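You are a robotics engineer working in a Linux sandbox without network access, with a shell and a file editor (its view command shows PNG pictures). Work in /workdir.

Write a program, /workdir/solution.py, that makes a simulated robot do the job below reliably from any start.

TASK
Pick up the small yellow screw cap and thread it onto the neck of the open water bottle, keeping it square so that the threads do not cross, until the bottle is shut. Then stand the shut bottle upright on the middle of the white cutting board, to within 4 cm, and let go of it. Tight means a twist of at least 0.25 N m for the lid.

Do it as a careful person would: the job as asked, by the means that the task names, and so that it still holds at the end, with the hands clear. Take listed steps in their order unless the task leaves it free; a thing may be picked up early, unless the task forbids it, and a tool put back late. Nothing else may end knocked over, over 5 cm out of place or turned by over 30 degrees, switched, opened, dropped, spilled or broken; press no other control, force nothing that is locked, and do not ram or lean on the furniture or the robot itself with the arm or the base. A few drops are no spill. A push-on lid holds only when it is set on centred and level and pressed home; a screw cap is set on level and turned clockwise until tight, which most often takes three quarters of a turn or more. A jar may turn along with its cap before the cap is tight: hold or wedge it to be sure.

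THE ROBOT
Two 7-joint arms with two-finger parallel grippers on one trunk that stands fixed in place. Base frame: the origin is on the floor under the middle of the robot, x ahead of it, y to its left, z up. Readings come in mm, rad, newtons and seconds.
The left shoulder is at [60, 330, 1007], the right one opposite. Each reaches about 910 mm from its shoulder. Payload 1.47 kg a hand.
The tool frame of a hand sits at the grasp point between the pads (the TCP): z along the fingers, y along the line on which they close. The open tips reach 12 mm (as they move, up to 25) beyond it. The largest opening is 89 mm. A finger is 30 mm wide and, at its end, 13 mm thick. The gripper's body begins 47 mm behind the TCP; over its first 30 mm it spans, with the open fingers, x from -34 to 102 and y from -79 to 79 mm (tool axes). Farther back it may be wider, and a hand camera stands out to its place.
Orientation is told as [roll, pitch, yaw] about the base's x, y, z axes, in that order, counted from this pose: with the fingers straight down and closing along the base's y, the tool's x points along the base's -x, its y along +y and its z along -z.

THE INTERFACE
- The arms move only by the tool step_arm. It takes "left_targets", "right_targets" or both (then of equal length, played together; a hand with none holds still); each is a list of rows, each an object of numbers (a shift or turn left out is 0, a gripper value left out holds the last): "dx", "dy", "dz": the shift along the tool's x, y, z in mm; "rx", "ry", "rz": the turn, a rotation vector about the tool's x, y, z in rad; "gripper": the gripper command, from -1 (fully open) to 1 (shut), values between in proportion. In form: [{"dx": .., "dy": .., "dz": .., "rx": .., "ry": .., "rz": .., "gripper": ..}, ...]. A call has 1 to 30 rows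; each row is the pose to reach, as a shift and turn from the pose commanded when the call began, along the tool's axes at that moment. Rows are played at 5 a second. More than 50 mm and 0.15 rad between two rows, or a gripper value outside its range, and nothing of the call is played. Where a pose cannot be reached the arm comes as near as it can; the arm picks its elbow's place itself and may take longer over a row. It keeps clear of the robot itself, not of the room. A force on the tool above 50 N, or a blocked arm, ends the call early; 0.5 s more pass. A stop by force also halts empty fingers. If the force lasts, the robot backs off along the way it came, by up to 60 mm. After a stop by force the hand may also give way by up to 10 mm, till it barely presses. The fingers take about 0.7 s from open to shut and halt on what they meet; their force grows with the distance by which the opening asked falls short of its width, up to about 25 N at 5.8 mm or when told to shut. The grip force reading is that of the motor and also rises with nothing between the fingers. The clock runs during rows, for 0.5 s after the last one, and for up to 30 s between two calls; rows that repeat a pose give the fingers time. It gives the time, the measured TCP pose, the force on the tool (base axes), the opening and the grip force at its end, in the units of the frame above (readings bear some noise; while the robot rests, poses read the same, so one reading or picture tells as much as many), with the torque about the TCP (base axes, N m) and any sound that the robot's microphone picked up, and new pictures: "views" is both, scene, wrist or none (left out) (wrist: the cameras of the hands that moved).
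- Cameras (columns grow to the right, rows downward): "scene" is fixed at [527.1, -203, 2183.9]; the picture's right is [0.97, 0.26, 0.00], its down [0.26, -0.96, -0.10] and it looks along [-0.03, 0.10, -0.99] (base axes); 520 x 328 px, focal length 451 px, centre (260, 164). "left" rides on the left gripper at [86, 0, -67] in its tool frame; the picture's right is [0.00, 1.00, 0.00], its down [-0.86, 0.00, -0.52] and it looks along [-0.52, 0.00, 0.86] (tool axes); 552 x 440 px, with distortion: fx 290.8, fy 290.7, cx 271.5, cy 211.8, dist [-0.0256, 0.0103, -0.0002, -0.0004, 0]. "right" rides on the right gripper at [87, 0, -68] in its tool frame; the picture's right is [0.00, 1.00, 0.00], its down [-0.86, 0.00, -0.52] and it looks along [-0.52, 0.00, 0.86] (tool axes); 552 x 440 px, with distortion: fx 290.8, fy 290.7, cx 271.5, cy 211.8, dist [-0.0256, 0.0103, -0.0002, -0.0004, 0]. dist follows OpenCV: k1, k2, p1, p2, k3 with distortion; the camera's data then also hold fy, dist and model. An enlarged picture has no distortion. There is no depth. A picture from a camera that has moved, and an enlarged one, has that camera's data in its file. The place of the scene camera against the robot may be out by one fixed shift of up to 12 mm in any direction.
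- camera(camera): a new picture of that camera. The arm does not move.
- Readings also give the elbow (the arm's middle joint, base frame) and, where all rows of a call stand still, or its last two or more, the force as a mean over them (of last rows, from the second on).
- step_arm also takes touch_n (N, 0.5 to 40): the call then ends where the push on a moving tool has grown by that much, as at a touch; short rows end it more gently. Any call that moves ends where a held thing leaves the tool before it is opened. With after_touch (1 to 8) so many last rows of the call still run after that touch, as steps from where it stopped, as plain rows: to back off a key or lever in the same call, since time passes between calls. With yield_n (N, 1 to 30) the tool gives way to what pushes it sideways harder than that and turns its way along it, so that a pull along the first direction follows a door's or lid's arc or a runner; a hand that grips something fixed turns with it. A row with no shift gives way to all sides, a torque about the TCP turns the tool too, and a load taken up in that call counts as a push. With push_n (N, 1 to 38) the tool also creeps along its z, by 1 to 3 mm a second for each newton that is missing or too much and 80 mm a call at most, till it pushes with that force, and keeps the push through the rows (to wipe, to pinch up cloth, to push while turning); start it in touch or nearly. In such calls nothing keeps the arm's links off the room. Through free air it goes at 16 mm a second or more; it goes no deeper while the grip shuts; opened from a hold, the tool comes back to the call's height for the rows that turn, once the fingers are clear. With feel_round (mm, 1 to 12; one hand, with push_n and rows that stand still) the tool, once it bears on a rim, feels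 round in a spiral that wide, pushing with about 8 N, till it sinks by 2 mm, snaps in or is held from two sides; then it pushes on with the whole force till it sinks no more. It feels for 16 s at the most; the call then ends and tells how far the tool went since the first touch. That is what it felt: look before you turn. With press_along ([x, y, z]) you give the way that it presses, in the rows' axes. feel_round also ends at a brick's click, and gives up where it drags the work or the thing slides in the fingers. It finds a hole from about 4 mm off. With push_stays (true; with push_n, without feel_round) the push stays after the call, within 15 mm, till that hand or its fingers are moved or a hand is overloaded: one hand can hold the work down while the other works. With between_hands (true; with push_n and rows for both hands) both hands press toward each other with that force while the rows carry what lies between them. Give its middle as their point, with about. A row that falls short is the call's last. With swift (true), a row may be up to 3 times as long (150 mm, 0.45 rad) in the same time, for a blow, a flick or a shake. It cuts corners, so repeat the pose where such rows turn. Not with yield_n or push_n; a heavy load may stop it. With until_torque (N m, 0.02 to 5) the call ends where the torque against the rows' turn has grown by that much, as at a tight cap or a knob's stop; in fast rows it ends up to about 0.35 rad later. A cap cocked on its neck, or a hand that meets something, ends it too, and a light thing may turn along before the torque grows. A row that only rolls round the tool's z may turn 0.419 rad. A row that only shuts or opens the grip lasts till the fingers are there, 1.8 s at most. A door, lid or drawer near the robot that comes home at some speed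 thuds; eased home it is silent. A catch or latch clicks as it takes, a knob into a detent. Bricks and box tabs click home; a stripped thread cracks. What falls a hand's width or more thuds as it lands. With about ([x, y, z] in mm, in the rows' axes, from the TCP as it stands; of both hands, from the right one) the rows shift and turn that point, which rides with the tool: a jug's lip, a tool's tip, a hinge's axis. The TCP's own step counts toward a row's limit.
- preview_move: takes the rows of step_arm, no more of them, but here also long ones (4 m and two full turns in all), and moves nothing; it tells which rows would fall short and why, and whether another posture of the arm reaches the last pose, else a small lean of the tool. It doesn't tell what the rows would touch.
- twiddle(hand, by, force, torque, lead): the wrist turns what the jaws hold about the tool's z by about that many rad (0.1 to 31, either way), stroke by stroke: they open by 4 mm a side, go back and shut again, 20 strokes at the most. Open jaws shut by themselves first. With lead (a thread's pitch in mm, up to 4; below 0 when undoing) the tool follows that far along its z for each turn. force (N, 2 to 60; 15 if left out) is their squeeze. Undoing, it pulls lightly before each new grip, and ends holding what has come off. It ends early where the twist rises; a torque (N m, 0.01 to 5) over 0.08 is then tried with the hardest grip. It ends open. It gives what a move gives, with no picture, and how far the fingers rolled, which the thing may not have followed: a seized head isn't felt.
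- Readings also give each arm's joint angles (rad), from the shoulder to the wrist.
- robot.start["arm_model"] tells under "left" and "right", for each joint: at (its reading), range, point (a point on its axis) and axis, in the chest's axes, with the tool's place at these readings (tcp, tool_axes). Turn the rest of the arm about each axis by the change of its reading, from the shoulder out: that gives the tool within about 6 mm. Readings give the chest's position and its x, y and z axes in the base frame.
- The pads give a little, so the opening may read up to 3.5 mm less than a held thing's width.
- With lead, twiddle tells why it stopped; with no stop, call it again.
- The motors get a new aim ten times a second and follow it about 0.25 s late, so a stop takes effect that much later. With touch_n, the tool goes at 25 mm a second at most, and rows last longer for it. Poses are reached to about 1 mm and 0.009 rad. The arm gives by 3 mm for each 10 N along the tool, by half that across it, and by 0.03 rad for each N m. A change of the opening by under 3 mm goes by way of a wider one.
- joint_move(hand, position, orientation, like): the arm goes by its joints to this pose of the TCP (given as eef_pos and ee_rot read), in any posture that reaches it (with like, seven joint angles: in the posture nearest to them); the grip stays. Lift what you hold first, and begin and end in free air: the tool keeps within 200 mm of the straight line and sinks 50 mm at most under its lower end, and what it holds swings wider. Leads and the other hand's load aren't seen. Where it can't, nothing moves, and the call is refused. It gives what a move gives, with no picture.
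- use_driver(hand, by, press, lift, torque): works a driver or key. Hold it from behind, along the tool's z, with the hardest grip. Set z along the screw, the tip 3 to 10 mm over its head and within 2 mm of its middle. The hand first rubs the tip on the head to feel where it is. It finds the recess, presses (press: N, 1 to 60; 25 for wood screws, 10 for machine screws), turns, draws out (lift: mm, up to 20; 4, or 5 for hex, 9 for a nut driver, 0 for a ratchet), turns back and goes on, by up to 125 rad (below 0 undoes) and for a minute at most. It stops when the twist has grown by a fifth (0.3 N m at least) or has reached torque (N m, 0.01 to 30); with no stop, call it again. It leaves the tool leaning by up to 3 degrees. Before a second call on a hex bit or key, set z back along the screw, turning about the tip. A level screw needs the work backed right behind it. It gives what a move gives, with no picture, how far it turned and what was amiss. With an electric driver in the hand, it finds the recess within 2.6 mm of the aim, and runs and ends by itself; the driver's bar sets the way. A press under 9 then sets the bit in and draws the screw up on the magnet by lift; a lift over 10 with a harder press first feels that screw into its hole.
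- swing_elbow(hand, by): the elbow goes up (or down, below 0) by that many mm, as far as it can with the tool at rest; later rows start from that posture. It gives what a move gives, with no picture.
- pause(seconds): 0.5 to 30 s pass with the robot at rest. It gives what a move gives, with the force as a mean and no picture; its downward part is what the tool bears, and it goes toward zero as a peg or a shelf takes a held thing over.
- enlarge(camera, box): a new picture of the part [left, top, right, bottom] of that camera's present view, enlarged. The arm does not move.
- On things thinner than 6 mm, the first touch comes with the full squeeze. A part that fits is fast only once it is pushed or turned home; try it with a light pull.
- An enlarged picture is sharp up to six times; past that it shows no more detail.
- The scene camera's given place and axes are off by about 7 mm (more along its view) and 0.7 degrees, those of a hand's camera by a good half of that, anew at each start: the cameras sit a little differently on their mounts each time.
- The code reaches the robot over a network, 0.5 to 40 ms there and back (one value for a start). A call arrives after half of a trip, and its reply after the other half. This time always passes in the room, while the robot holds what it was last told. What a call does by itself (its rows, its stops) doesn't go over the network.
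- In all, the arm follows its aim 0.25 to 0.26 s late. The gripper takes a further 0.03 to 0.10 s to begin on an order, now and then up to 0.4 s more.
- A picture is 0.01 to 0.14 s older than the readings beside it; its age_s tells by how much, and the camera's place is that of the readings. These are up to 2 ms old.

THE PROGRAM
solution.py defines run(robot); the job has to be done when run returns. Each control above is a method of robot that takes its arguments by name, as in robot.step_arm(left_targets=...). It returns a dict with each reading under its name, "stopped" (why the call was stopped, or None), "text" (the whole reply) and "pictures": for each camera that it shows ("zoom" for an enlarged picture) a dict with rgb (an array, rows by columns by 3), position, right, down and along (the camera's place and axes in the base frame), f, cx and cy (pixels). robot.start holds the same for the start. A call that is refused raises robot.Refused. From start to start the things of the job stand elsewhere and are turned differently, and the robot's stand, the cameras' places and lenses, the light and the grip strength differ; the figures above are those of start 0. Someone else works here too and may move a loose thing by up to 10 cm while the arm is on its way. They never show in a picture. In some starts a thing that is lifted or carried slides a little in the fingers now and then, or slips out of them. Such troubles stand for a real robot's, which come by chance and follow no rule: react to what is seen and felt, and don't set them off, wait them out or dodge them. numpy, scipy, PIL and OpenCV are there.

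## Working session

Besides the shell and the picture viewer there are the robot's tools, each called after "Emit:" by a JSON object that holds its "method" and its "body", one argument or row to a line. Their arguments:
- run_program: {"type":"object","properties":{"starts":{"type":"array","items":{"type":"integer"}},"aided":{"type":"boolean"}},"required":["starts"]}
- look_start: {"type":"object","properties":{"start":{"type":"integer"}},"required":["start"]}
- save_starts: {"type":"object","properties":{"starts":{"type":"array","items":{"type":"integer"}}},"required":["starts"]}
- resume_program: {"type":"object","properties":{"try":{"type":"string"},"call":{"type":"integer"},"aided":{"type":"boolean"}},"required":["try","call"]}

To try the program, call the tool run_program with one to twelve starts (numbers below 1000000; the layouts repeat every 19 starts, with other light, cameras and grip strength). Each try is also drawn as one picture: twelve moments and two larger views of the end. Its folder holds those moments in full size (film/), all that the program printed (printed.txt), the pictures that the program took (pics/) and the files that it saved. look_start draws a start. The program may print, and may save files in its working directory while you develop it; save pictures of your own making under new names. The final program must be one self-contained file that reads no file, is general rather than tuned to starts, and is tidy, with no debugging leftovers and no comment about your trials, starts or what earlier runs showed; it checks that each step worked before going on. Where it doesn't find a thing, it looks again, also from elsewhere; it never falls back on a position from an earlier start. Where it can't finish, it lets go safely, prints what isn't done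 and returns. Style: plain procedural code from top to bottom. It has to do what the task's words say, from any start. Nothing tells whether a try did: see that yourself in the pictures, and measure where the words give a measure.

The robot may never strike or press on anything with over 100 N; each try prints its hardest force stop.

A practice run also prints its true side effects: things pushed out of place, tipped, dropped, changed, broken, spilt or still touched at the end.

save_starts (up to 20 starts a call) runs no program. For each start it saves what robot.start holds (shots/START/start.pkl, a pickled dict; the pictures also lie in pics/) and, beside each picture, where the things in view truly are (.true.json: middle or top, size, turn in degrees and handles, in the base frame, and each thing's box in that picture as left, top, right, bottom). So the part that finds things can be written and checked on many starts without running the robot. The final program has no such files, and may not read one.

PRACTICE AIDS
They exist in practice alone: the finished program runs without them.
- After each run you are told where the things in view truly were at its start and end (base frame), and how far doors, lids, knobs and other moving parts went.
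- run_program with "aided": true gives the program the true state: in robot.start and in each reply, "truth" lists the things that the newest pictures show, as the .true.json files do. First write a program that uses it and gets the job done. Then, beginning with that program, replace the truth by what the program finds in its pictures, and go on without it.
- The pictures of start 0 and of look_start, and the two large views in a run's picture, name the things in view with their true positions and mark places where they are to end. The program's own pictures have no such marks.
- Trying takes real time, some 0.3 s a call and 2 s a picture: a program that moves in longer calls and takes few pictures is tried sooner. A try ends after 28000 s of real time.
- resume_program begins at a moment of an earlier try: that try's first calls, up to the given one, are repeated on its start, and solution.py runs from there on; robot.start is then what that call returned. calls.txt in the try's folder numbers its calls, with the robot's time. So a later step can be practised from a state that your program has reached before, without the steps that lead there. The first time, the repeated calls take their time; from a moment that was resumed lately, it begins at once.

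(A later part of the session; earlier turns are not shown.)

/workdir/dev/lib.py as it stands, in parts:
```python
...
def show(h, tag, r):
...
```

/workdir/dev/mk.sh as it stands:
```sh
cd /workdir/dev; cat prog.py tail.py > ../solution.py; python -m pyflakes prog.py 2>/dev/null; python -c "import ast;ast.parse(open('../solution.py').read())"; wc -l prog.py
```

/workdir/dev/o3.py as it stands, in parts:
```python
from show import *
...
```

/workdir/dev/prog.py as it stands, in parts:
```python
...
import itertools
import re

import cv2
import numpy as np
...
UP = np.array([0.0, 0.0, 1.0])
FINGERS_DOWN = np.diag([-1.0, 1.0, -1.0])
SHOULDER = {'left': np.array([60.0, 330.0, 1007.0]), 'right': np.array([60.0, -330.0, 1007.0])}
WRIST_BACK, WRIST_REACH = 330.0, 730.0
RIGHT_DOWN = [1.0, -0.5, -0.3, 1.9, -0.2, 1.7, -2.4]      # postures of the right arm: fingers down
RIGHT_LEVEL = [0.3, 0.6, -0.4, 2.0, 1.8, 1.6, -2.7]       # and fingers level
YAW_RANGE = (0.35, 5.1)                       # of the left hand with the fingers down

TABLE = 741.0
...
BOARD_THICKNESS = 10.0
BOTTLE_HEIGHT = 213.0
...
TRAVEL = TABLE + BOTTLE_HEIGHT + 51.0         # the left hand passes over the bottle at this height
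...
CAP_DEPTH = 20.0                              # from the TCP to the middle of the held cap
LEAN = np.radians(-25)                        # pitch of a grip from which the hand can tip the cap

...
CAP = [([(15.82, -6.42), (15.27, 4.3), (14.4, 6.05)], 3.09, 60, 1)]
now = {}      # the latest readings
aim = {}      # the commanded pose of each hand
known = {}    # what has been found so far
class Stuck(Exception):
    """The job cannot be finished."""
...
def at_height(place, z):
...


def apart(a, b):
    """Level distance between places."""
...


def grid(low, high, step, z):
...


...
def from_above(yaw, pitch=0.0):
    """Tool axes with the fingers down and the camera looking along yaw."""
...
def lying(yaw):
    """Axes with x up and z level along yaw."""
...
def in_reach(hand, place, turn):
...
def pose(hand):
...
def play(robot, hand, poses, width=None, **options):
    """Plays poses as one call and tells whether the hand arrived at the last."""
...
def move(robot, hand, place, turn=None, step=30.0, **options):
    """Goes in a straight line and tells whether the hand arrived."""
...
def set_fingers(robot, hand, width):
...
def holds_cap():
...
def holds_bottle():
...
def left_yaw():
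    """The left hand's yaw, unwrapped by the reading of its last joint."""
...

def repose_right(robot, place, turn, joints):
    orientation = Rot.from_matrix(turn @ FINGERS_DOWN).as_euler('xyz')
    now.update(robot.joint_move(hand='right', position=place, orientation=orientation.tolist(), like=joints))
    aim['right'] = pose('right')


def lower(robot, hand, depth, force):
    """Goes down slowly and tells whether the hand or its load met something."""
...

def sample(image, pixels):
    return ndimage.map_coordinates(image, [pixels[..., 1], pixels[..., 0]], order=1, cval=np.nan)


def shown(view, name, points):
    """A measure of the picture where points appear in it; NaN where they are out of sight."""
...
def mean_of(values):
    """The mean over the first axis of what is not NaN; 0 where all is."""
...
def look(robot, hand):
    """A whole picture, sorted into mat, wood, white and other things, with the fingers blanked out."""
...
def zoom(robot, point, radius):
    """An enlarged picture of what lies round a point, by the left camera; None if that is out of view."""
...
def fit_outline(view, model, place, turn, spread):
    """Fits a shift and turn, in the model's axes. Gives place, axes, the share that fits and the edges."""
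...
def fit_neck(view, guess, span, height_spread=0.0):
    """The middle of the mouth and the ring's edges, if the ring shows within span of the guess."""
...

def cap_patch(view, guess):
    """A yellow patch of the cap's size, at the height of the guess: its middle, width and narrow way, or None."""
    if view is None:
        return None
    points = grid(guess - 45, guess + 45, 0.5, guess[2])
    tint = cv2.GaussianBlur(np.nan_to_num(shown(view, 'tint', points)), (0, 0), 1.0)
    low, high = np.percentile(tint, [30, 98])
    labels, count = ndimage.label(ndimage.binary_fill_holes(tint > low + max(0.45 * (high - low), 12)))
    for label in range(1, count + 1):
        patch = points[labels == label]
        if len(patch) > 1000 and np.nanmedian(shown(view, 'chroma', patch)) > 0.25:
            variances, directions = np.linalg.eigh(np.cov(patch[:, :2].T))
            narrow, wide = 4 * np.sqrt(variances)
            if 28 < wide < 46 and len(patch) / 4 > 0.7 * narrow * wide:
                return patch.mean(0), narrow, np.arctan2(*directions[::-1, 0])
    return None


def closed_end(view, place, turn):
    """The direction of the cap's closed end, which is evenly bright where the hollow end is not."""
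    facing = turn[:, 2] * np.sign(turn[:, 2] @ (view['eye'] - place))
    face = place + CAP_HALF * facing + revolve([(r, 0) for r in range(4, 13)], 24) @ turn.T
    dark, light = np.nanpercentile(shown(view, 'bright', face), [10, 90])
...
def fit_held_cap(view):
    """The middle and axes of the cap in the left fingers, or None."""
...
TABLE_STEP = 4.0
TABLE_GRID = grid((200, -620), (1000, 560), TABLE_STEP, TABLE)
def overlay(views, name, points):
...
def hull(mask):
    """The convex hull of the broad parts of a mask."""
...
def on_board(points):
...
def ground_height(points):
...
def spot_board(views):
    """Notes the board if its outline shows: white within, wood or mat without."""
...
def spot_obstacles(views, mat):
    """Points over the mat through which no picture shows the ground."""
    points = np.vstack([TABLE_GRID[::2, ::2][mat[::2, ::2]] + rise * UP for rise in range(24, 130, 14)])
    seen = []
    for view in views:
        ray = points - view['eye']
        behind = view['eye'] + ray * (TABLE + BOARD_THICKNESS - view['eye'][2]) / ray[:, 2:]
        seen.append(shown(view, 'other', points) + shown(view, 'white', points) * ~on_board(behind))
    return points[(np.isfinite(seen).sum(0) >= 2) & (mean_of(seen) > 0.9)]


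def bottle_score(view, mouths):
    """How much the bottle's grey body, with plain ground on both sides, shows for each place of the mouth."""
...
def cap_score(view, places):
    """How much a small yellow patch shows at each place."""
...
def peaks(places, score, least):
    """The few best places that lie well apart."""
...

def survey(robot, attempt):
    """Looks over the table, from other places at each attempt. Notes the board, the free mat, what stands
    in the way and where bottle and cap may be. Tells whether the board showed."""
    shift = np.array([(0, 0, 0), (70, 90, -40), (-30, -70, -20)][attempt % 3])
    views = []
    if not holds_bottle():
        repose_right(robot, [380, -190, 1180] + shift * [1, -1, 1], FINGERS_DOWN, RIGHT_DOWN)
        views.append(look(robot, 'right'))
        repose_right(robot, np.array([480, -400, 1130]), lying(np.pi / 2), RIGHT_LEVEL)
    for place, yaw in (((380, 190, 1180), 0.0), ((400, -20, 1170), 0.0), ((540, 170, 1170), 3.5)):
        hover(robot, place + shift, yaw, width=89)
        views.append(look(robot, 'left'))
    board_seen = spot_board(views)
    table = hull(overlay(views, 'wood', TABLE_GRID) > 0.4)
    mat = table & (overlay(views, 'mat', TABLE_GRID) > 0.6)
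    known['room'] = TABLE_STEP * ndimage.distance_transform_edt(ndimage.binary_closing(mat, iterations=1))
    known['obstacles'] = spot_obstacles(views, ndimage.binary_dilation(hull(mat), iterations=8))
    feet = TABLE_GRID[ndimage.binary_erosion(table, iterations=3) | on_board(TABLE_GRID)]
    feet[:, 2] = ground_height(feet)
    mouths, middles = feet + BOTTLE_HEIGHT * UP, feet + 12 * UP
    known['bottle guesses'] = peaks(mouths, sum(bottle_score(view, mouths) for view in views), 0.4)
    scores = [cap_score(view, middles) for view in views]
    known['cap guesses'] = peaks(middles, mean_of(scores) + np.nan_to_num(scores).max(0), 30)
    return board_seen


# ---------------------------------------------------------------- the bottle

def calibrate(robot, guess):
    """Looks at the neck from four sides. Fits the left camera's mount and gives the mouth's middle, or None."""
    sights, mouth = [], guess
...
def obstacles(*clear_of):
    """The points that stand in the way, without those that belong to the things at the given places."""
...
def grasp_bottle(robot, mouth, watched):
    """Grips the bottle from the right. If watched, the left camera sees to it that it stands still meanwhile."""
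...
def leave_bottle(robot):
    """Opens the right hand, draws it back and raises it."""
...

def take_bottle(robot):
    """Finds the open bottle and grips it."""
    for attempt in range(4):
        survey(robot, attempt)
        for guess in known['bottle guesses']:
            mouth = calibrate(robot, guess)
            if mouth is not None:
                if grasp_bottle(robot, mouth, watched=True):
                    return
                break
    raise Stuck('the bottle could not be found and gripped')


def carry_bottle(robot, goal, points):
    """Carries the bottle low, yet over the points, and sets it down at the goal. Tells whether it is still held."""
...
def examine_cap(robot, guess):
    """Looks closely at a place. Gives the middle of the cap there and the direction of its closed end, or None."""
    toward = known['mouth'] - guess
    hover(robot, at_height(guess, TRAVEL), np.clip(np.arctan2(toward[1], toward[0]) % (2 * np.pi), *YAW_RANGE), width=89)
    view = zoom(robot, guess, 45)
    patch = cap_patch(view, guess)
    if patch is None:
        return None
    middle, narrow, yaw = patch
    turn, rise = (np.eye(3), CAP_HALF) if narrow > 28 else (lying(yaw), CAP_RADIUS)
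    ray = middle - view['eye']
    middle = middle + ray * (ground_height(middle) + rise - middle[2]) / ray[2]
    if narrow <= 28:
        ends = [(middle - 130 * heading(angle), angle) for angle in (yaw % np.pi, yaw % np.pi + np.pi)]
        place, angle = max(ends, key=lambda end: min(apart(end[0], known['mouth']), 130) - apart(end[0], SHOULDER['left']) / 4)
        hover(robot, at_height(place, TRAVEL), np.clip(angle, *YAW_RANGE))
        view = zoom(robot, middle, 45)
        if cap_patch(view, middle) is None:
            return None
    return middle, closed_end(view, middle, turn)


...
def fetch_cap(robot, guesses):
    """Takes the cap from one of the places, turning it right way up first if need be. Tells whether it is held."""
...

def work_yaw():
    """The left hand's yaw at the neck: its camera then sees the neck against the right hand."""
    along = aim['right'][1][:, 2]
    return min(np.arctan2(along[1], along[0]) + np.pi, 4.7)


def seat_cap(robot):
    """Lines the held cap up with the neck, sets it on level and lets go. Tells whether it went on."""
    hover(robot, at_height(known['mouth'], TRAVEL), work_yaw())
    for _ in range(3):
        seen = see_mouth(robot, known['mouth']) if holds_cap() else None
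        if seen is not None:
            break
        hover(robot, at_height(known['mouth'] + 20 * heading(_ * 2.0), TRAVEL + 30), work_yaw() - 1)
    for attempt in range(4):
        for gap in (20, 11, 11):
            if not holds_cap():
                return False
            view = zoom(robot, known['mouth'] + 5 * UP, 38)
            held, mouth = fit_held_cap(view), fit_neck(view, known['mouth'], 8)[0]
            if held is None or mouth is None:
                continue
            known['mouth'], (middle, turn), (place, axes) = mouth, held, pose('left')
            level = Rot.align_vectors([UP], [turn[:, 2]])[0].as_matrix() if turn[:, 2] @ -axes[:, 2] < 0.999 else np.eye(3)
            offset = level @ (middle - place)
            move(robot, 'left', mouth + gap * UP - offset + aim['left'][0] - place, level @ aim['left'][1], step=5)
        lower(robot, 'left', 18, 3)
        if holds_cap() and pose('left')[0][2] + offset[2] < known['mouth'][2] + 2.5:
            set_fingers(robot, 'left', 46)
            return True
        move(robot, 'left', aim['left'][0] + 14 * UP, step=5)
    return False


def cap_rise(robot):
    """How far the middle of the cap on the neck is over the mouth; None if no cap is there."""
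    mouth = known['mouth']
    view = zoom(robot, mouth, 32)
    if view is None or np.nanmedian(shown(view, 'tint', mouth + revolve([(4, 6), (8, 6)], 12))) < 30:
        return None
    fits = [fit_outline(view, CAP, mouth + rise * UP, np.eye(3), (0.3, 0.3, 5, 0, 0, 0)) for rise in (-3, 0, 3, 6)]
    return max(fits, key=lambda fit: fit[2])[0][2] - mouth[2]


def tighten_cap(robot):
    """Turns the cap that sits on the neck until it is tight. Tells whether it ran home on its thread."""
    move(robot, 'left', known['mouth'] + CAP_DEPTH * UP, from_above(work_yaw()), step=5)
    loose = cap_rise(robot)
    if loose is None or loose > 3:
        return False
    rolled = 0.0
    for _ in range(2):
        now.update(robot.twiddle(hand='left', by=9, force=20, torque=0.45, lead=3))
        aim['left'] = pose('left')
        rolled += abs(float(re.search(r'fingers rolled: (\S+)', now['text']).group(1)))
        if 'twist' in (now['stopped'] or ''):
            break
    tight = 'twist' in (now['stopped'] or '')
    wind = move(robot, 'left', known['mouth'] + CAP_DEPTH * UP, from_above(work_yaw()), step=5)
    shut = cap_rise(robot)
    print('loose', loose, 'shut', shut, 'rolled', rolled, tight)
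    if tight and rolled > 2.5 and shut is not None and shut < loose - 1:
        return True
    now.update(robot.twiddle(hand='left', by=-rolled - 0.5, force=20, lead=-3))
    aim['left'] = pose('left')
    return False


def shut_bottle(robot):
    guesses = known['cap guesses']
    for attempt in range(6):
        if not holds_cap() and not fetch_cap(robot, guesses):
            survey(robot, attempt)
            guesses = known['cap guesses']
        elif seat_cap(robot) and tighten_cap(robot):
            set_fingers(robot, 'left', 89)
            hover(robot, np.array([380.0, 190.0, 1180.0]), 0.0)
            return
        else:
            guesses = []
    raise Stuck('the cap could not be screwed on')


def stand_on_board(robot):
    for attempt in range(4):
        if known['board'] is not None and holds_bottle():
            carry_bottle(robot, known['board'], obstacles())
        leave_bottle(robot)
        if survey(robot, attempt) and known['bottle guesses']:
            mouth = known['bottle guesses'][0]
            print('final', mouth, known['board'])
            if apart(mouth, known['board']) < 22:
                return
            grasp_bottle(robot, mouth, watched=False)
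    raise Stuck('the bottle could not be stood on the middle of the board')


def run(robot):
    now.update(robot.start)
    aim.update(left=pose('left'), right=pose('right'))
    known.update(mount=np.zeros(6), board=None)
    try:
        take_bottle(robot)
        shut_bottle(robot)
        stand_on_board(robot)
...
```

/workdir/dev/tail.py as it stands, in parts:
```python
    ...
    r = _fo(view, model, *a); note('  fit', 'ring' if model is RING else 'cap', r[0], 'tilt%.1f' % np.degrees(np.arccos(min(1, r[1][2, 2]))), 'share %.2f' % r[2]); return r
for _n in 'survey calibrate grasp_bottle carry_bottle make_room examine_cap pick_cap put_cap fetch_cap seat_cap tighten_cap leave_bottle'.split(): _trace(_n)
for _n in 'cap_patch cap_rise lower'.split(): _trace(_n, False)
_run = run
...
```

View /workdir/pics/m.png

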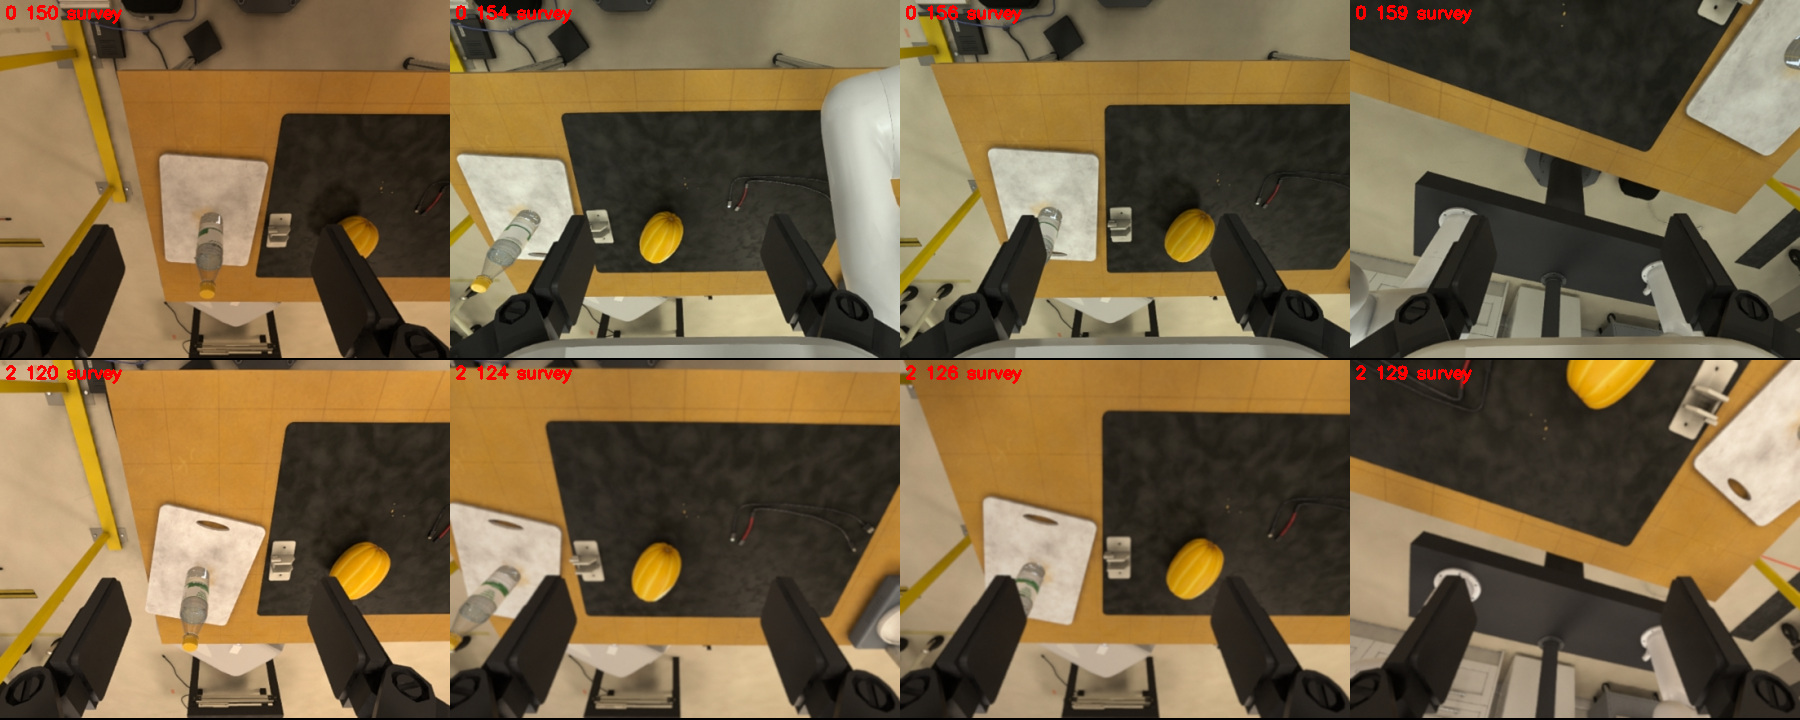

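```bash
cd /workdir/dev; cat > ed.py <<'E'
import re
def load(): return open('/workdir/dev/prog.py').read()
def save(s): open('/workdir/dev/prog.py','w').write(s)
def span(s,name):
    a=s.index('\ndef %s('%name)+1; m=re.search(r'\n\n\n(?=\S)',s[a:]); return a,(a+m.start()+1 if m else len(s))
def put(name,text):
    s=load(); a,b=span(s,name); save(s[:a]+text.lstrip('\n')+s[b:] if text.strip() else s[:a]+s[b+2:])
def sub(old,new,n=1):
    s=load(); assert s.count(old)>=1,old; assert n!=1 or s.count(old)==1,(s.count(old),old); save(s.replace(old,new))
E
python - <<'E'
from ed import *
sub("""RIGHT_DOWN = [1.0, -0.5, -0.3, 1.9, -0.2, 1.7, -2.4]      # postures of the right arm: fingers down
RIGHT_LEVEL = [0.3, 0.6, -0.4, 2.0, 1.8, 1.6, -2.7]       # and fingers level
YAW_RANGE = (0.35, 5.1) ""","""POSTURE_DOWN = [0.6, 0.0, 0.0, 1.8, 0.0, 1.6, -2.5]       # joint angles with the fingers down, at yaw 0
POSTURE_LEVEL = [0.3, 0.6, -0.4, 2.0, 1.8, 1.6, -2.7]     # and of the right arm with the fingers level
YAW_RANGE = (0.35, 5.1) """)
put('repose_right','')
put('hover','''
def repose(robot, hand, place, turn, joints):
    """Goes by the joints, high in free air, to a pose in the posture nearest to the given one."""
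    with warnings.catch_warnings(action='ignore'):
        orientation = Rot.from_matrix(turn @ FINGERS_DOWN).as_euler('xyz')
    now.update(robot.joint_move(hand=hand, position=place.tolist(), orientation=orientation.tolist(), like=joints))
    aim[hand] = pose(hand)


def within_reach(place):
    while not in_reach('left', place, FINGERS_DOWN):
        place = place + 0.01 * (at_height(SHOULDER['left'], place[2]) - place)
    return place


def hover(robot, place, yaw, **options):
    """Takes the left hand, fingers down and over the bottle's height, as near a place as it reaches."""
    place = within_reach(place)
    if aim['left'][0][2] < TRAVEL - 3:
        move(robot, 'left', at_height(aim['left'][0], TRAVEL))
    start, first = aim['left'][0], left_yaw()
    legs = int(abs(yaw - first) / 2.5) + 1
    arrived = all(move(robot, 'left', start + s * (place - start), from_above(first + s * (yaw - first)), **options)
                  for s in np.arange(1, legs + 1) / legs)
    if now['stopped'] or (arrived and -0.7 < now['left_joint angles'][0] < 2.0):
        return arrived
    # The arm has wound itself up at the shoulder.
    move(robot, 'left', within_reach(at_height(aim['left'][0], 1120)))
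    repose(robot, 'left', within_reach(at_height(place, 1120)), from_above(yaw), [*POSTURE_DOWN[:6], yaw - 2.5])
    return move(robot, 'left', place, from_above(yaw), **options)
''')
sub("import re\n","import re\nimport warnings\n")
put('cap_patch','''
def cap_patch(view, guess):
    """A yellow patch of the cap's size near the guess: its middle, at the guess's height, its lesser width
    and the yaw along which that lies. None if there is none."""
    if view is None:
        return None
    sight = Rot.align_vectors([view['eye'] - guess], [UP])[0].as_matrix()
    square = grid((-45, -45), (45, 45), 0.5, 0.0)
    tint = cv2.GaussianBlur(np.nan_to_num(shown(view, 'tint', guess + square @ sight.T)), (0, 0), 1.0)
    low, high = np.percentile(tint, [30, 98])
    labels, count = ndimage.label(ndimage.binary_fill_holes(tint > low + max(0.4 * (high - low), 12)))
    for label in range(1, count + 1):
        patch = square[labels == label]
        if len(patch) > 1000 and np.nanmedian(shown(view, 'chroma', guess + patch @ sight.T)) > 0.25:
            variances, directions = np.linalg.eigh(np.cov(patch[:, :2].T))
            narrow, wide = 4 * np.sqrt(variances)
            if 28 < wide < 40 and len(patch) / 4 > 0.7 * narrow * wide:
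                middle, beside = (along_ray(view, guess + sight @ (patch.mean(0) + [*offset, 0]), guess[2])
                                  for offset in ((0, 0), directions[:, 0]))
                return middle, narrow, np.arctan2(beside[1] - middle[1], beside[0] - middle[0])
    return None
''')
sub('''def sample(image''','''def along_ray(view, points, z):
    """Where the lines of sight through points come to a height."""
    ray = points - view['eye']
    return view['eye'] + ray * (z - view['eye'][2]) / ray[..., 2:]


def sample(image''')
sub("""        ray = points - view['eye']
        behind = view['eye'] + ray * (TABLE + BOARD_THICKNESS - view['eye'][2]) / ray[:, 2:]
        seen.append(shown(view, 'other', points) + shown(view, 'white', points) * ~on_board(behind))
""","""        board_behind = on_board(along_ray(view, points, TABLE + BOARD_THICKNESS))
        seen.append(shown(view, 'other', points) + shown(view, 'white', points) * ~board_behind)
""")
sub("""    ray = middle - view['eye']
    middle = middle + ray * (ground_height(middle) + rise - middle[2]) / ray[2]
""","""    middle = along_ray(view, middle, ground_height(middle) + rise)
""")
put('survey','''
def survey(robot, attempt):
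    """Looks over the table, from other places at each attempt. Notes the board, the free mat, what stands
    in the way and where bottle and cap may be. Tells whether the board showed."""
    shift = np.array([(0, 0, 0), (70, 80, -40), (-30, -70, -20)][attempt % 3])
    views = []
    if not holds_bottle():
        repose(robot, 'right', [380, -190, 1180] + shift * [1, -1, 1], FINGERS_DOWN, POSTURE_DOWN)
        views.append(look(robot, 'right'))
        repose(robot, 'right', np.array([480, -400, 1130]), lying(np.pi / 2), POSTURE_LEVEL)
    for place, yaw in (((400, 190, 1180), 0.3), ((420, -20, 1170), 0.3), ((630, 170, 1090), 3.3)):
        hover(robot, place + shift, yaw, width=89)
        views.append(look(robot, 'left'))
    board_seen = spot_board(views)
    labels, _ = ndimage.label(overlay(views, 'mat', TABLE_GRID) > 0.6)
    mat = labels == 1 + np.bincount(labels.ravel(), minlength=2)[1:].argmax()
    table = hull(mat | (overlay(views, 'wood', TABLE_GRID) > 0.4))
    known['room'] = TABLE_STEP * ndimage.distance_transform_edt(ndimage.binary_closing(mat, iterations=2))
    known['obstacles'] = spot_obstacles(views, ndimage.binary_dilation(hull(mat), iterations=8))
    feet = TABLE_GRID[ndimage.binary_erosion(table, iterations=3) | on_board(TABLE_GRID)]
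    feet[:, 2] = ground_height(feet)
    mouths, middles = feet + BOTTLE_HEIGHT * UP, feet + 12 * UP
    bottle = sum(bottle_score(view, mouths) for view in views)
    if known['shut']:
        bottle += sum(np.nan_to_num(cap_score(view, mouths)) for view in views) / 30
    known['bottle guesses'] = peaks(mouths, bottle, 0.4)
    scores = [cap_score(view, middles) for view in views]
    known['cap guesses'] = peaks(middles, mean_of(scores) + np.nan_to_num(scores).max(0), 30)
    return board_seen
''')
sub("""                take_bottle(robot)
            return True
    return False
""","""                take_bottle(robot)
            set_fingers(robot, 'right', 72)       # lets it settle upright
            set_fingers(robot, 'right', 0)
            return True
    return False
""")
put('work_yaw','')
put('seat_cap','''
def line_up(robot, gap):
    """Brings the held cap level over the mouth, its middle that far above it, by one picture of both.
    Gives the TCP's height over the cap's middle, or None if they don't show."""
    view = zoom(robot, known['mouth'] + gap * UP, 38) if holds_cap() else None
    mouth = fit_neck(view, known['mouth'], 12)[0]
    held = None if mouth is None else fit_held_cap(view)
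    if held is None:
        return None
    known['mouth'], (middle, turn), (place, axes) = mouth, held, pose('left')
    level = from_above(left_yaw()) @ aim['left'][1].T
    if turn[:, 2] @ -axes[:, 2] < 0.999:
        level = Rot.align_vectors([UP], [turn[:, 2]])[0].as_matrix()
    offset = level @ (place - middle)
    move(robot, 'left', mouth + gap * UP + offset, level @ aim['left'][1], step=5)
    return offset[2]


def seat_cap(robot, yaw):
    """Sets the held cap on the neck and lets go of it, if it went down over the neck."""
    hover(robot, at_height(known['mouth'], TRAVEL), yaw)
    for gap in (20, 11, 11):
        depth = line_up(robot, gap)
        if depth is None:
            return
    seated = known['mouth'][2] + depth + 3
    lower(robot, 'left', 18, 3)
    if holds_cap() and pose('left')[0][2] > seated:
        play(robot, 'left', [aim['left']] * 3, push_n=8, feel_round=3)
        aim['left'] = pose('left')
    if pose('left')[0][2] < seated:
        set_fingers(robot, 'left', 46)
''')
put('cap_rise','''
def cap_rise(robot):
    """How far the middle of the cap on the neck is over the mouth; None if no cap is there."""
    mouth = known['mouth']
    hover(robot, at_height(mouth, TRAVEL), NECK_YAWS[0], width=50)
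    view = zoom(robot, mouth, 32)
    if view is None:
        return None
    fits = [fit_outline(view, CAP, mouth + rise * UP, np.eye(3), (0.5, 0.5, 5, 0, 0, 0)) for rise in (-3, 0, 3, 6)]
    middle, _, share, _ = max(fits, key=lambda fit: fit[2])
    return middle[2] - mouth[2] if share > 0.4 else None


def twist(robot, **options):
    """Turns the cap stroke by stroke and gives the angle through which the fingers rolled."""
    now.update(robot.twiddle(hand='left', force=20, **options))
    aim['left'] = pose('left')
    return abs(float(re.search(r'fingers rolled: (\\S+)', now['text']).group(1)))
''')
put('tighten_cap','''
def tighten_cap(robot, rise):
    """Turns the cap on the neck until it is tight. Takes it off again unless it ran home on its thread."""
    move(robot, 'left', known['mouth'] + CAP_DEPTH * UP, step=5, touch_n=6)
    rolled = twist(robot, by=12, torque=0.45, lead=3)
    tight = 'twist' in (now['stopped'] or '')
    shut = cap_rise(robot)
    if tight and rolled > 2.5 and (shut is None or shut < rise - 1):
        return True
    move(robot, 'left', known['mouth'] + CAP_DEPTH * UP, step=5, touch_n=6)
    twist(robot, by=-rolled - 1, lead=-3)
    return False
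''')
put('shut_bottle','''
def shut_bottle(robot):
    """Fetches the cap, sets it on and tightens it, going back a step wherever one has failed."""
    guesses = known['cap guesses']
    for attempt in range(8):
        if holds_cap() or fetch_cap(robot, guesses):
            seat_cap(robot, NECK_YAWS[attempt % len(NECK_YAWS)])
        if holds_cap():
            continue
        rise, guesses = cap_rise(robot), []
        if rise is None:
            survey(robot, attempt)
            guesses = known['cap guesses']
        elif rise > 3:
            move(robot, 'left', known['mouth'] + (rise + CAP_DEPTH) * UP, step=5, touch_n=6)
            set_fingers(robot, 'left', 0)
        elif tighten_cap(robot, rise):
            known['shut'] = True
            hover(robot, np.array([400.0, 190.0, 1180.0]), 0.3, width=89)
            return
    raise Stuck('the cap could not be screwed on')
''')
put('stand_on_board','''
def stand_on_board(robot):
    """Stands the bottle on the middle of the board, looks at the result and corrects it if need be."""
    for attempt in range(4):
        if known['board'] is not None and holds_bottle():
            carry_bottle(robot, known['board'], obstacles())
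        leave_bottle(robot)
        if survey(robot, attempt) and known['bottle guesses']:
            seen = known['bottle guesses'][0]
            mouth = known['mouth'] if apart(seen, known['mouth']) < 20 else seen
            if apart(mouth, known['board']) < 20:
                return
            grasp_bottle(robot, mouth, watched=False)
    raise Stuck('the bottle could not be stood on the middle of the board')
''')
sub("board=None)","board=None, shut=False)")
sub("LEAN = np","NECK_YAWS = (2.6, 3.3, 1.9)                   # of the left hand as it sets the cap on\nLEAN = np")
E
python --version; sed -i "s/seat_cap tighten_cap/seat_cap line_up tighten_cap/; s/cap_patch cap_rise lower/cap_patch cap_rise lower repose/" tail.py; sh mk.sh
```

```text
Python 3.13.15
896 prog.py
```

Emit:
{"method": "run_program", "body": {
  "starts": [0,3,4,10,17,18],
  "aided": true
}}

```text
start 0: the program ran to its end; ended at 219 s after 97 calls; force stops 0; side effects: none; picture: runs/019_start0/film.png
truly, at the start (base frame, mm): water bottle middle [432.0, -178.0, 846.0], turned 11.0 degrees; board top [741.0, -221.0, 751.0], turned -5.0 degrees; lid middle [650.0, 100.0, 748.0], turned -180.0 degrees
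truly, at the end (base frame, mm): water bottle middle [740.0, -216.0, 857.0], turned -11.0 degrees; part-peeled melon middle [784.0, 155.0, 794.0], turned 157.0 degrees; data lead plug middle [706.0, 345.0, 745.0], turned -179.0 degrees; power lead plug middle [723.0, 368.0, 745.0], turned 157.0 degrees; red lead middle [685.0, 380.0, 745.0]; lead sleeve middle [645.0, 383.0, 745.0], turned -177.0 degrees; lid middle [740.0, -216.0, 961.0], turned 7.0 degrees; data lead middle [636.0, 481.0, 744.0]; power lead middle [657.0, 520.0, 745.0]; tool rest middle [791.0, -28.0, 761.0], turned -179.0 degrees
The bottle is shut and stands on the middle of the board.

start 3: the program ran to its end; ended at 231 s after 96 calls; force stops 0; side effects: none; picture: runs/019_start3/film.png
truly, at the start (base frame, mm): water bottle middle [446.0, -193.0, 846.0], turned -164.0 degrees; board top [630.0, -250.0, 752.0], turned -90.0 degrees; lid middle [600.0, 100.0, 748.0], turned 180.0 degrees
truly, at the end (base frame, mm): water bottle middle [628.0, -249.0, 858.0], turned -175.0 degrees; board top [630.0, -250.0, 752.0], turned -90.0 degrees; lid middle [628.0, -250.0, 962.0], turned 115.0 degrees; part-peeled melon middle [734.0, 155.0, 794.0], turned 157.0 degrees; data lead plug middle [656.0, 345.0, 745.0], turned -179.0 degrees; power lead plug middle [673.0, 368.0, 745.0], turned 157.0 degrees; red lead middle [635.0, 380.0, 745.0]; tool rest middle [741.0, -29.0, 761.0], turned -179.0 degrees; lead sleeve middle [595.0, 383.0, 745.0], turned -177.0 degrees; plastic board middle [630.0, -250.0, 746.0], turned -90.0 degrees
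The bottle is shut and stands on the middle of the board.

start 4: the program ran to its end; ended at 243 s after 106 calls; force stops 0; side effects: none; picture: runs/019_start4/film.png
truly, at the start (base frame, mm): water bottle middle [466.0, 245.0, 848.0], turned 103.0 degrees; board top [720.0, -169.0, 751.0], turned -180.0 degrees
truly, at the end (base frame, mm): water bottle middle [721.0, -166.0, 857.0], turned 82.0 degrees; part-peeled melon middle [734.0, 205.0, 794.0], turned 157.0 degrees; data lead plug middle [656.0, 395.0, 745.0], turned -179.0 degrees; power lead plug middle [673.0, 418.0, 745.0], turned 157.0 degrees; red lead middle [635.0, 430.0, 745.0]; lead sleeve middle [595.0, 433.0, 745.0], turned -177.0 degrees; lid middle [721.0, -166.0, 961.0], turned -116.0 degrees; tool rest middle [741.0, 22.0, 761.0], turned -179.0 degrees; data lead middle [586.0, 531.0, 744.0]; power lead middle [607.0, 570.0, 745.0]
The bottle is shut and stands on the middle of the board.

start 10: the program ran to its end; ended at 206 s after 60 calls; force stops 0; side effects: bottle is still touched; picture: runs/019_start10/film.png
truly, at the start (base frame, mm): water bottle middle [501.0, 115.0, 848.0], turned 103.0 degrees; board top [559.0, -225.0, 751.0], turned -170.0 degrees; lid middle [600.0, 150.0, 748.0], turned 180.0 degrees; plastic board middle [559.0, -225.0, 745.0], turned -170.0 degrees
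truly, at the end (base frame, mm): water bottle middle [501.0, 112.0, 849.0], turned 89.0 degrees; board top [559.0, -225.0, 751.0], turned -170.0 degrees; lid middle [600.0, 150.0, 748.0], turned 180.0 degrees; part-peeled melon middle [734.0, 205.0, 794.0], turned 157.0 degrees; tool rest middle [741.0, 21.0, 761.0], turned -179.0 degrees; data lead plug middle [656.0, 395.0, 745.0], turned -179.0 degrees; lead sleeve middle [595.0, 433.0, 745.0], turned -177.0 degrees; red lead middle [635.0, 430.0, 745.0]; plastic board middle [559.0, -225.0, 745.0], turned -170.0 degrees; power lead plug middle [673.0, 418.0, 745.0], turned 157.0 degrees; data lead middle [586.0, 531.0, 744.0]
Not done: it found no way there; nothing moved

start 17: the program ran to its end; ended at 131 s after 64 calls; force stops 0; side effects: bottle is still touched; picture: runs/019_start17/film.png
truly, at the start (base frame, mm): water bottle middle [502.0, 221.0, 848.0], turned 108.0 degrees; board top [705.0, -207.0, 751.0], turned -180.0 degrees; lid middle [600.0, 150.0, 748.0], turned 180.0 degrees
truly, at the end (base frame, mm): water bottle middle [501.0, 221.0, 849.0], turned 108.0 degrees; board top [705.0, -207.0, 751.0], turned -180.0 degrees; lid middle [600.0, 150.0, 748.0], turned 180.0 degrees; part-peeled melon middle [734.0, 205.0, 794.0], turned 157.0 degrees; lead sleeve middle [595.0, 433.0, 745.0], turned -177.0 degrees; data lead plug middle [656.0, 395.0, 745.0], turned -179.0 degrees; red lead middle [635.0, 430.0, 745.0]; power lead plug middle [673.0, 418.0, 745.0], turned 157.0 degrees; tool rest middle [741.0, 21.0, 761.0], turned -179.0 degrees; data lead middle [586.0, 531.0, 744.0]; power lead middle [607.0, 570.0, 745.0]
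Not done: it found no way there; nothing moved

start 18: the program ran to its end; ended at 383 s after 160 calls; force stops 0; side effects: none; picture: runs/019_start18/film.png
truly, at the start (base frame, mm): water bottle middle [479.0, 137.0, 848.0], turned 66.0 degrees; board top [630.0, -200.0, 752.0], turned -90.0 degrees; lid middle [600.0, 150.0, 748.0], turned 180.0 degrees
truly, at the end (base frame, mm): water bottle middle [627.0, -201.0, 858.0], turned 57.0 degrees; board top [630.0, -200.0, 752.0], turned -90.0 degrees; part-peeled melon middle [734.0, 205.0, 794.0], turned 157.0 degrees; lid middle [627.0, -201.0, 962.0], turned 149.0 degrees; tool rest middle [741.0, 21.0, 761.0], turned -179.0 degrees; data lead plug middle [656.0, 395.0, 745.0], turned -179.0 degrees; power lead plug middle [673.0, 418.0, 745.0], turned 157.0 degrees; red lead middle [635.0, 430.0, 745.0]; lead sleeve middle [595.0, 433.0, 745.0], turned -177.0 degrees
Not done: the bottle could not be stood on the middle of the board
```

```bash
cd /workdir/runs; for s in 10 17; do grep -v "fit ring" 019_start$s/dbg.txt | cut -c1-210 | tail -n +6 | head -60; echo; done; grep -A8 "> carry" 019_start18/dbg.txt | cut -c1-160 | tail -12; grep "  board" 019_start18/dbg.txt | cut -c1-150
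```

```text
   < repose None
     [true] part-peeled melon [734. 205. 794.] tilt 2
     [true] tool rest [741.  21. 761.] tilt 0
 < survey True
   board [ 556. -228.  751.] bottle ([500. 112. 954.]) cap ([604. 148. 753.], [ 576. -356.  763.], [488. 132. 753.], [504.  92. 753.]) obst 2570
 > calibrate ([500. 112. 954.]) t14
 < calibrate [501.14 114.02 954.01]
   mount [ 2.83  2.07 12.65] [-0.17 -0.14 -0.45]
 > grasp_bottle ([501.14 114.02 954.01]) t38
 < grasp_bottle True
 > fetch_cap (([604. 148. 753.], [ 576. -356.  763.], [488. 132. 753.], [504.  92. 753.])) t60
   > examine_cap ([604. 148. 753.]) t60
     < cap_patch ([601.8  149.09 753.  ], 30.55, -1.48)
   < examine_cap ([600.32 148.65 747.4 ], [0. 0. 1.])
 < fetch_cap False
   fit cap [500.89 114.11 945.26] tilt0.0 share 0.38
   fit cap [500.39 114.37 956.03] tilt0.0 share 0.22
   fit cap [500.46 114.31 956.2 ] tilt0.0 share 0.20
   fit cap [501.04 114.59 956.69] tilt0.0 share 0.17
 < cap_rise None
 > survey (0) t66
 < survey True
   board [ 560. -220.  751.] bottle ([504. 112. 954.]) cap ([604. 148. 753.], [ 604. -344.  763.], [480. 132. 753.], [340.  60. 753.]) obst 3228
 > fetch_cap (([604. 148. 753.], [ 604. -344.  763.], [480. 132. 753.], [340.  60. 753.])) t80
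   > examine_cap ([604. 148. 753.]) t80
     < cap_patch ([601.56 148.71 753.  ], 30.27, -1.52)
   < examine_cap ([600.1  148.26 747.4 ], [0. 0. 1.])
 < fetch_cap False
   fit cap [500.9 114.  944.6] tilt0.0 share 0.42
   fit cap [500.71 114.92 955.12] tilt0.0 share 0.17
   fit cap [501.06 114.48 956.31] tilt0.0 share 0.18
   fit cap [500.44 114.29 955.44] tilt0.0 share 0.22
 < cap_rise -9.41
 > tighten_cap (-9.41) t90
     #47 twiddle left [502.5, 114.1, 975.4] w 38.2 F [-0.1, 0.4, 0.2]  ['fingers rolled: 12.008']
     fit cap [501.21 113.66 956.28] tilt0.0 share 0.25
     fit cap [501.16 113.69 956.2 ] tilt0.0 share 0.22
     fit cap [501.17 113.71 956.23] tilt0.0 share 0.23
     fit cap [500.72 113.8  955.75] tilt0.0 share 0.22
   < cap_rise None
     [true] water bottle [500. 112. 849.] tilt 0
     #52 twiddle left [500.4, 112.3, 976.1] w 38.5 F [-0.4, 0.4, 0.0] it turns too hard, or the strokes slip, at about 0.58 N m ['fingers rolled: -3.56']
 < tighten_cap False
 > fetch_cap (()) t196
 < fetch_cap False
   fit cap [500.75 113.17 955.93] tilt0.0 share 0.23
   fit cap [500.78 113.11 956.24] tilt0.0 share 0.25
   fit cap [500.77 113.11 956.25] tilt0.0 share 0.27
   fit cap [501.72 115.47 958.11] tilt0.0 share 0.20
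 < cap_rise None
 > survey (2) t198
     #58 SHORT left [ 390.  -90. 1150.] [ 388.8  -84.1 1149.2] q [ 0.81  0.24  0.11  1.21 -0.03  1.69 -1.93]
     #59 SHORT left [ 388.8  -84.1 1120. ] [ 388.6  -84.1 1138.5] q [ 0.81  0.23  0.11  1.26 -0.02  1.65 -1.93]
 Not done: it found no way there; nothing moved
 end t 206.3

   < repose None
     [true] part-peeled melon [734. 205. 794.] tilt 2
     [true] tool rest [741.  21. 761.] tilt 0
 < survey True
   board [ 704. -200.  751.] bottle ([496. 212. 954.], [ 632. -152.  964.]) cap ([596. 148. 753.], [512. 224. 753.], [504. 280. 753.], [576. 364. 753.]) obst 2207
 > calibrate ([496. 212. 954.]) t14
 < calibrate [502.22 221.08 953.98]
   mount [5.17 6.77 1.02] [-0.02 -0.43  0.24]
 > grasp_bottle ([502.22 221.08 953.98]) t38
 < grasp_bottle True
 > fetch_cap (([596. 148. 753.], [512. 224. 753.], [504. 280. 753.], [576. 364. 753.])) t61
   > examine_cap ([596. 148. 753.]) t61
     < cap_patch ([601.69 148.86 753.  ], 30.84, -2.38)
   < examine_cap ([600.55 149.82 747.4 ], [0. 0. 1.])
 < fetch_cap False
   fit cap [501.2  220.95 947.11] tilt0.0 share 0.37
   fit cap [501.25 220.91 947.25] tilt0.0 share 0.37
   fit cap [502.11 220.27 961.54] tilt0.0 share 0.15
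   fit cap [502.15 220.27 961.63] tilt0.0 share 0.15
 < cap_rise None
 > survey (0) t68
 < survey True
   board [ 700. -208.  751.] bottle ([500. 224. 954.]) cap ([608. 148. 753.], [ 672. -336.  763.], [ 512. -316.  763.]) obst 3962
 > fetch_cap (([608. 148. 753.], [ 672. -336.  763.], [ 512. -316.  763.])) t82
   > examine_cap ([608. 148. 753.]) t82
     < cap_patch ([602.1  148.93 753.  ], 30.57, -2.24)
   < examine_cap ([600.72 149.83 747.4 ], [0. 0. 1.])
 < fetch_cap False
   fit cap [501.16 220.88 946.77] tilt0.0 share 0.37
   fit cap [501.2  220.84 946.91] tilt0.0 share 0.37
   fit cap [501.84 220.38 960.51] tilt0.0 share 0.17
   fit cap [501.66 220.2  960.28] tilt0.0 share 0.18
 < cap_rise None
 > survey (1) t93
   < repose None
 < survey True
   board [ 700. -204.  751.] bottle ([504. 220. 954.]) cap ([600. 148. 753.], [552. 332. 753.]) obst 4137
 > fetch_cap (([600. 148. 753.], [552. 332. 753.])) t112
   > examine_cap ([600. 148. 753.]) t112
     < cap_patch ([601.76 148.94 753.  ], 30.72, -2.37)
   < examine_cap ([600.55 149.9  747.4 ], [0. 0. 1.])
 < fetch_cap False
   fit cap [501.32 220.92 946.14] tilt0.0 share 0.37
   fit cap [501.34 220.9  946.2 ] tilt0.0 share 0.37
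   fit cap [501.71 220.09 959.88] tilt0.0 share 0.20
   fit cap [501.68 220.11 959.85] tilt0.0 share 0.20
 < cap_rise None
 > survey (2) t123
     #62 SHORT left [ 390.  -90. 1150.] [ 384.   -24.4 1153.9] q [ 0.95  0.06 -0.13  1.44  0.    1.65 -2.02]
     #63 SHORT left [ 384.   -24.4 1120. ] [ 384.   -23.9 1154.1] q [ 0.95  0.05 -0.13  1.44  0.    1.65 -2.02]
 Not done: it found no way there; nothing moved
 end t 131.1

     < carry_bottle True
       [true] water bottle [501.  63. 848.] tilt 0
--
 > carry_bottle ([ 628. -200.  751.], arr(2024, 3)) t153
     [true] water bottle [500.  63. 883.] tilt 0
     [true] lid [500.  63. 987.] tilt 0
     [true] water bottle [ 628. -201.  882.] tilt 0
     [true] lid [ 628. -201.  986.] tilt 0
     [true] lid [ 627. -201.  983.] tilt 0
     [true] water bottle [ 627. -200.  859.] tilt 0
     [true] lid [ 627. -200.  962.] tilt 0
     #71 step_arm right [627.3, -199.5, 845.2] w 59.6 F [0.1, 0.5, -3.3] stopped in row 3 (right hand): the force on the tool changed by as much as was asked; t
   board [ 628. -200.  751.] bottle ([472. 136. 954.]) cap ([596. 144. 753.], [504. 144. 753.], [ 608. -360.  763.], [464. 152. 753.]) obst 2538
   board [ 624. -200.  751.] bottle ([ 412. -336.  954.], [ 612. -196.  964.], [ 452. -336.  954.], [ 340. -336.  954.]) cap ([ 668. -388.  763.], [ 6
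   board [ 624. -196.  751.] bottle ([ 512. -380.  964.], [ 628. -196.  964.]) cap () obst 1552
   board [ 624. -200.  751.] bottle ([ 392. -264.  954.], [ 316. -276.  954.], [ 488. -276.  954.], [ 612. -196.  964.]) cap ([ 524. -388.  763.], [ 5
   board [ 624. -200.  751.] bottle ([ 448. -336.  954.], [ 612. -196.  964.], [ 488. -336.  954.], [ 544. -260.  964.]) cap ([ 664. -388.  763.], [ 6
```

```bash
cd /workdir/dev; python o3.py 19 10,17,18
```

```text
(no output)
```

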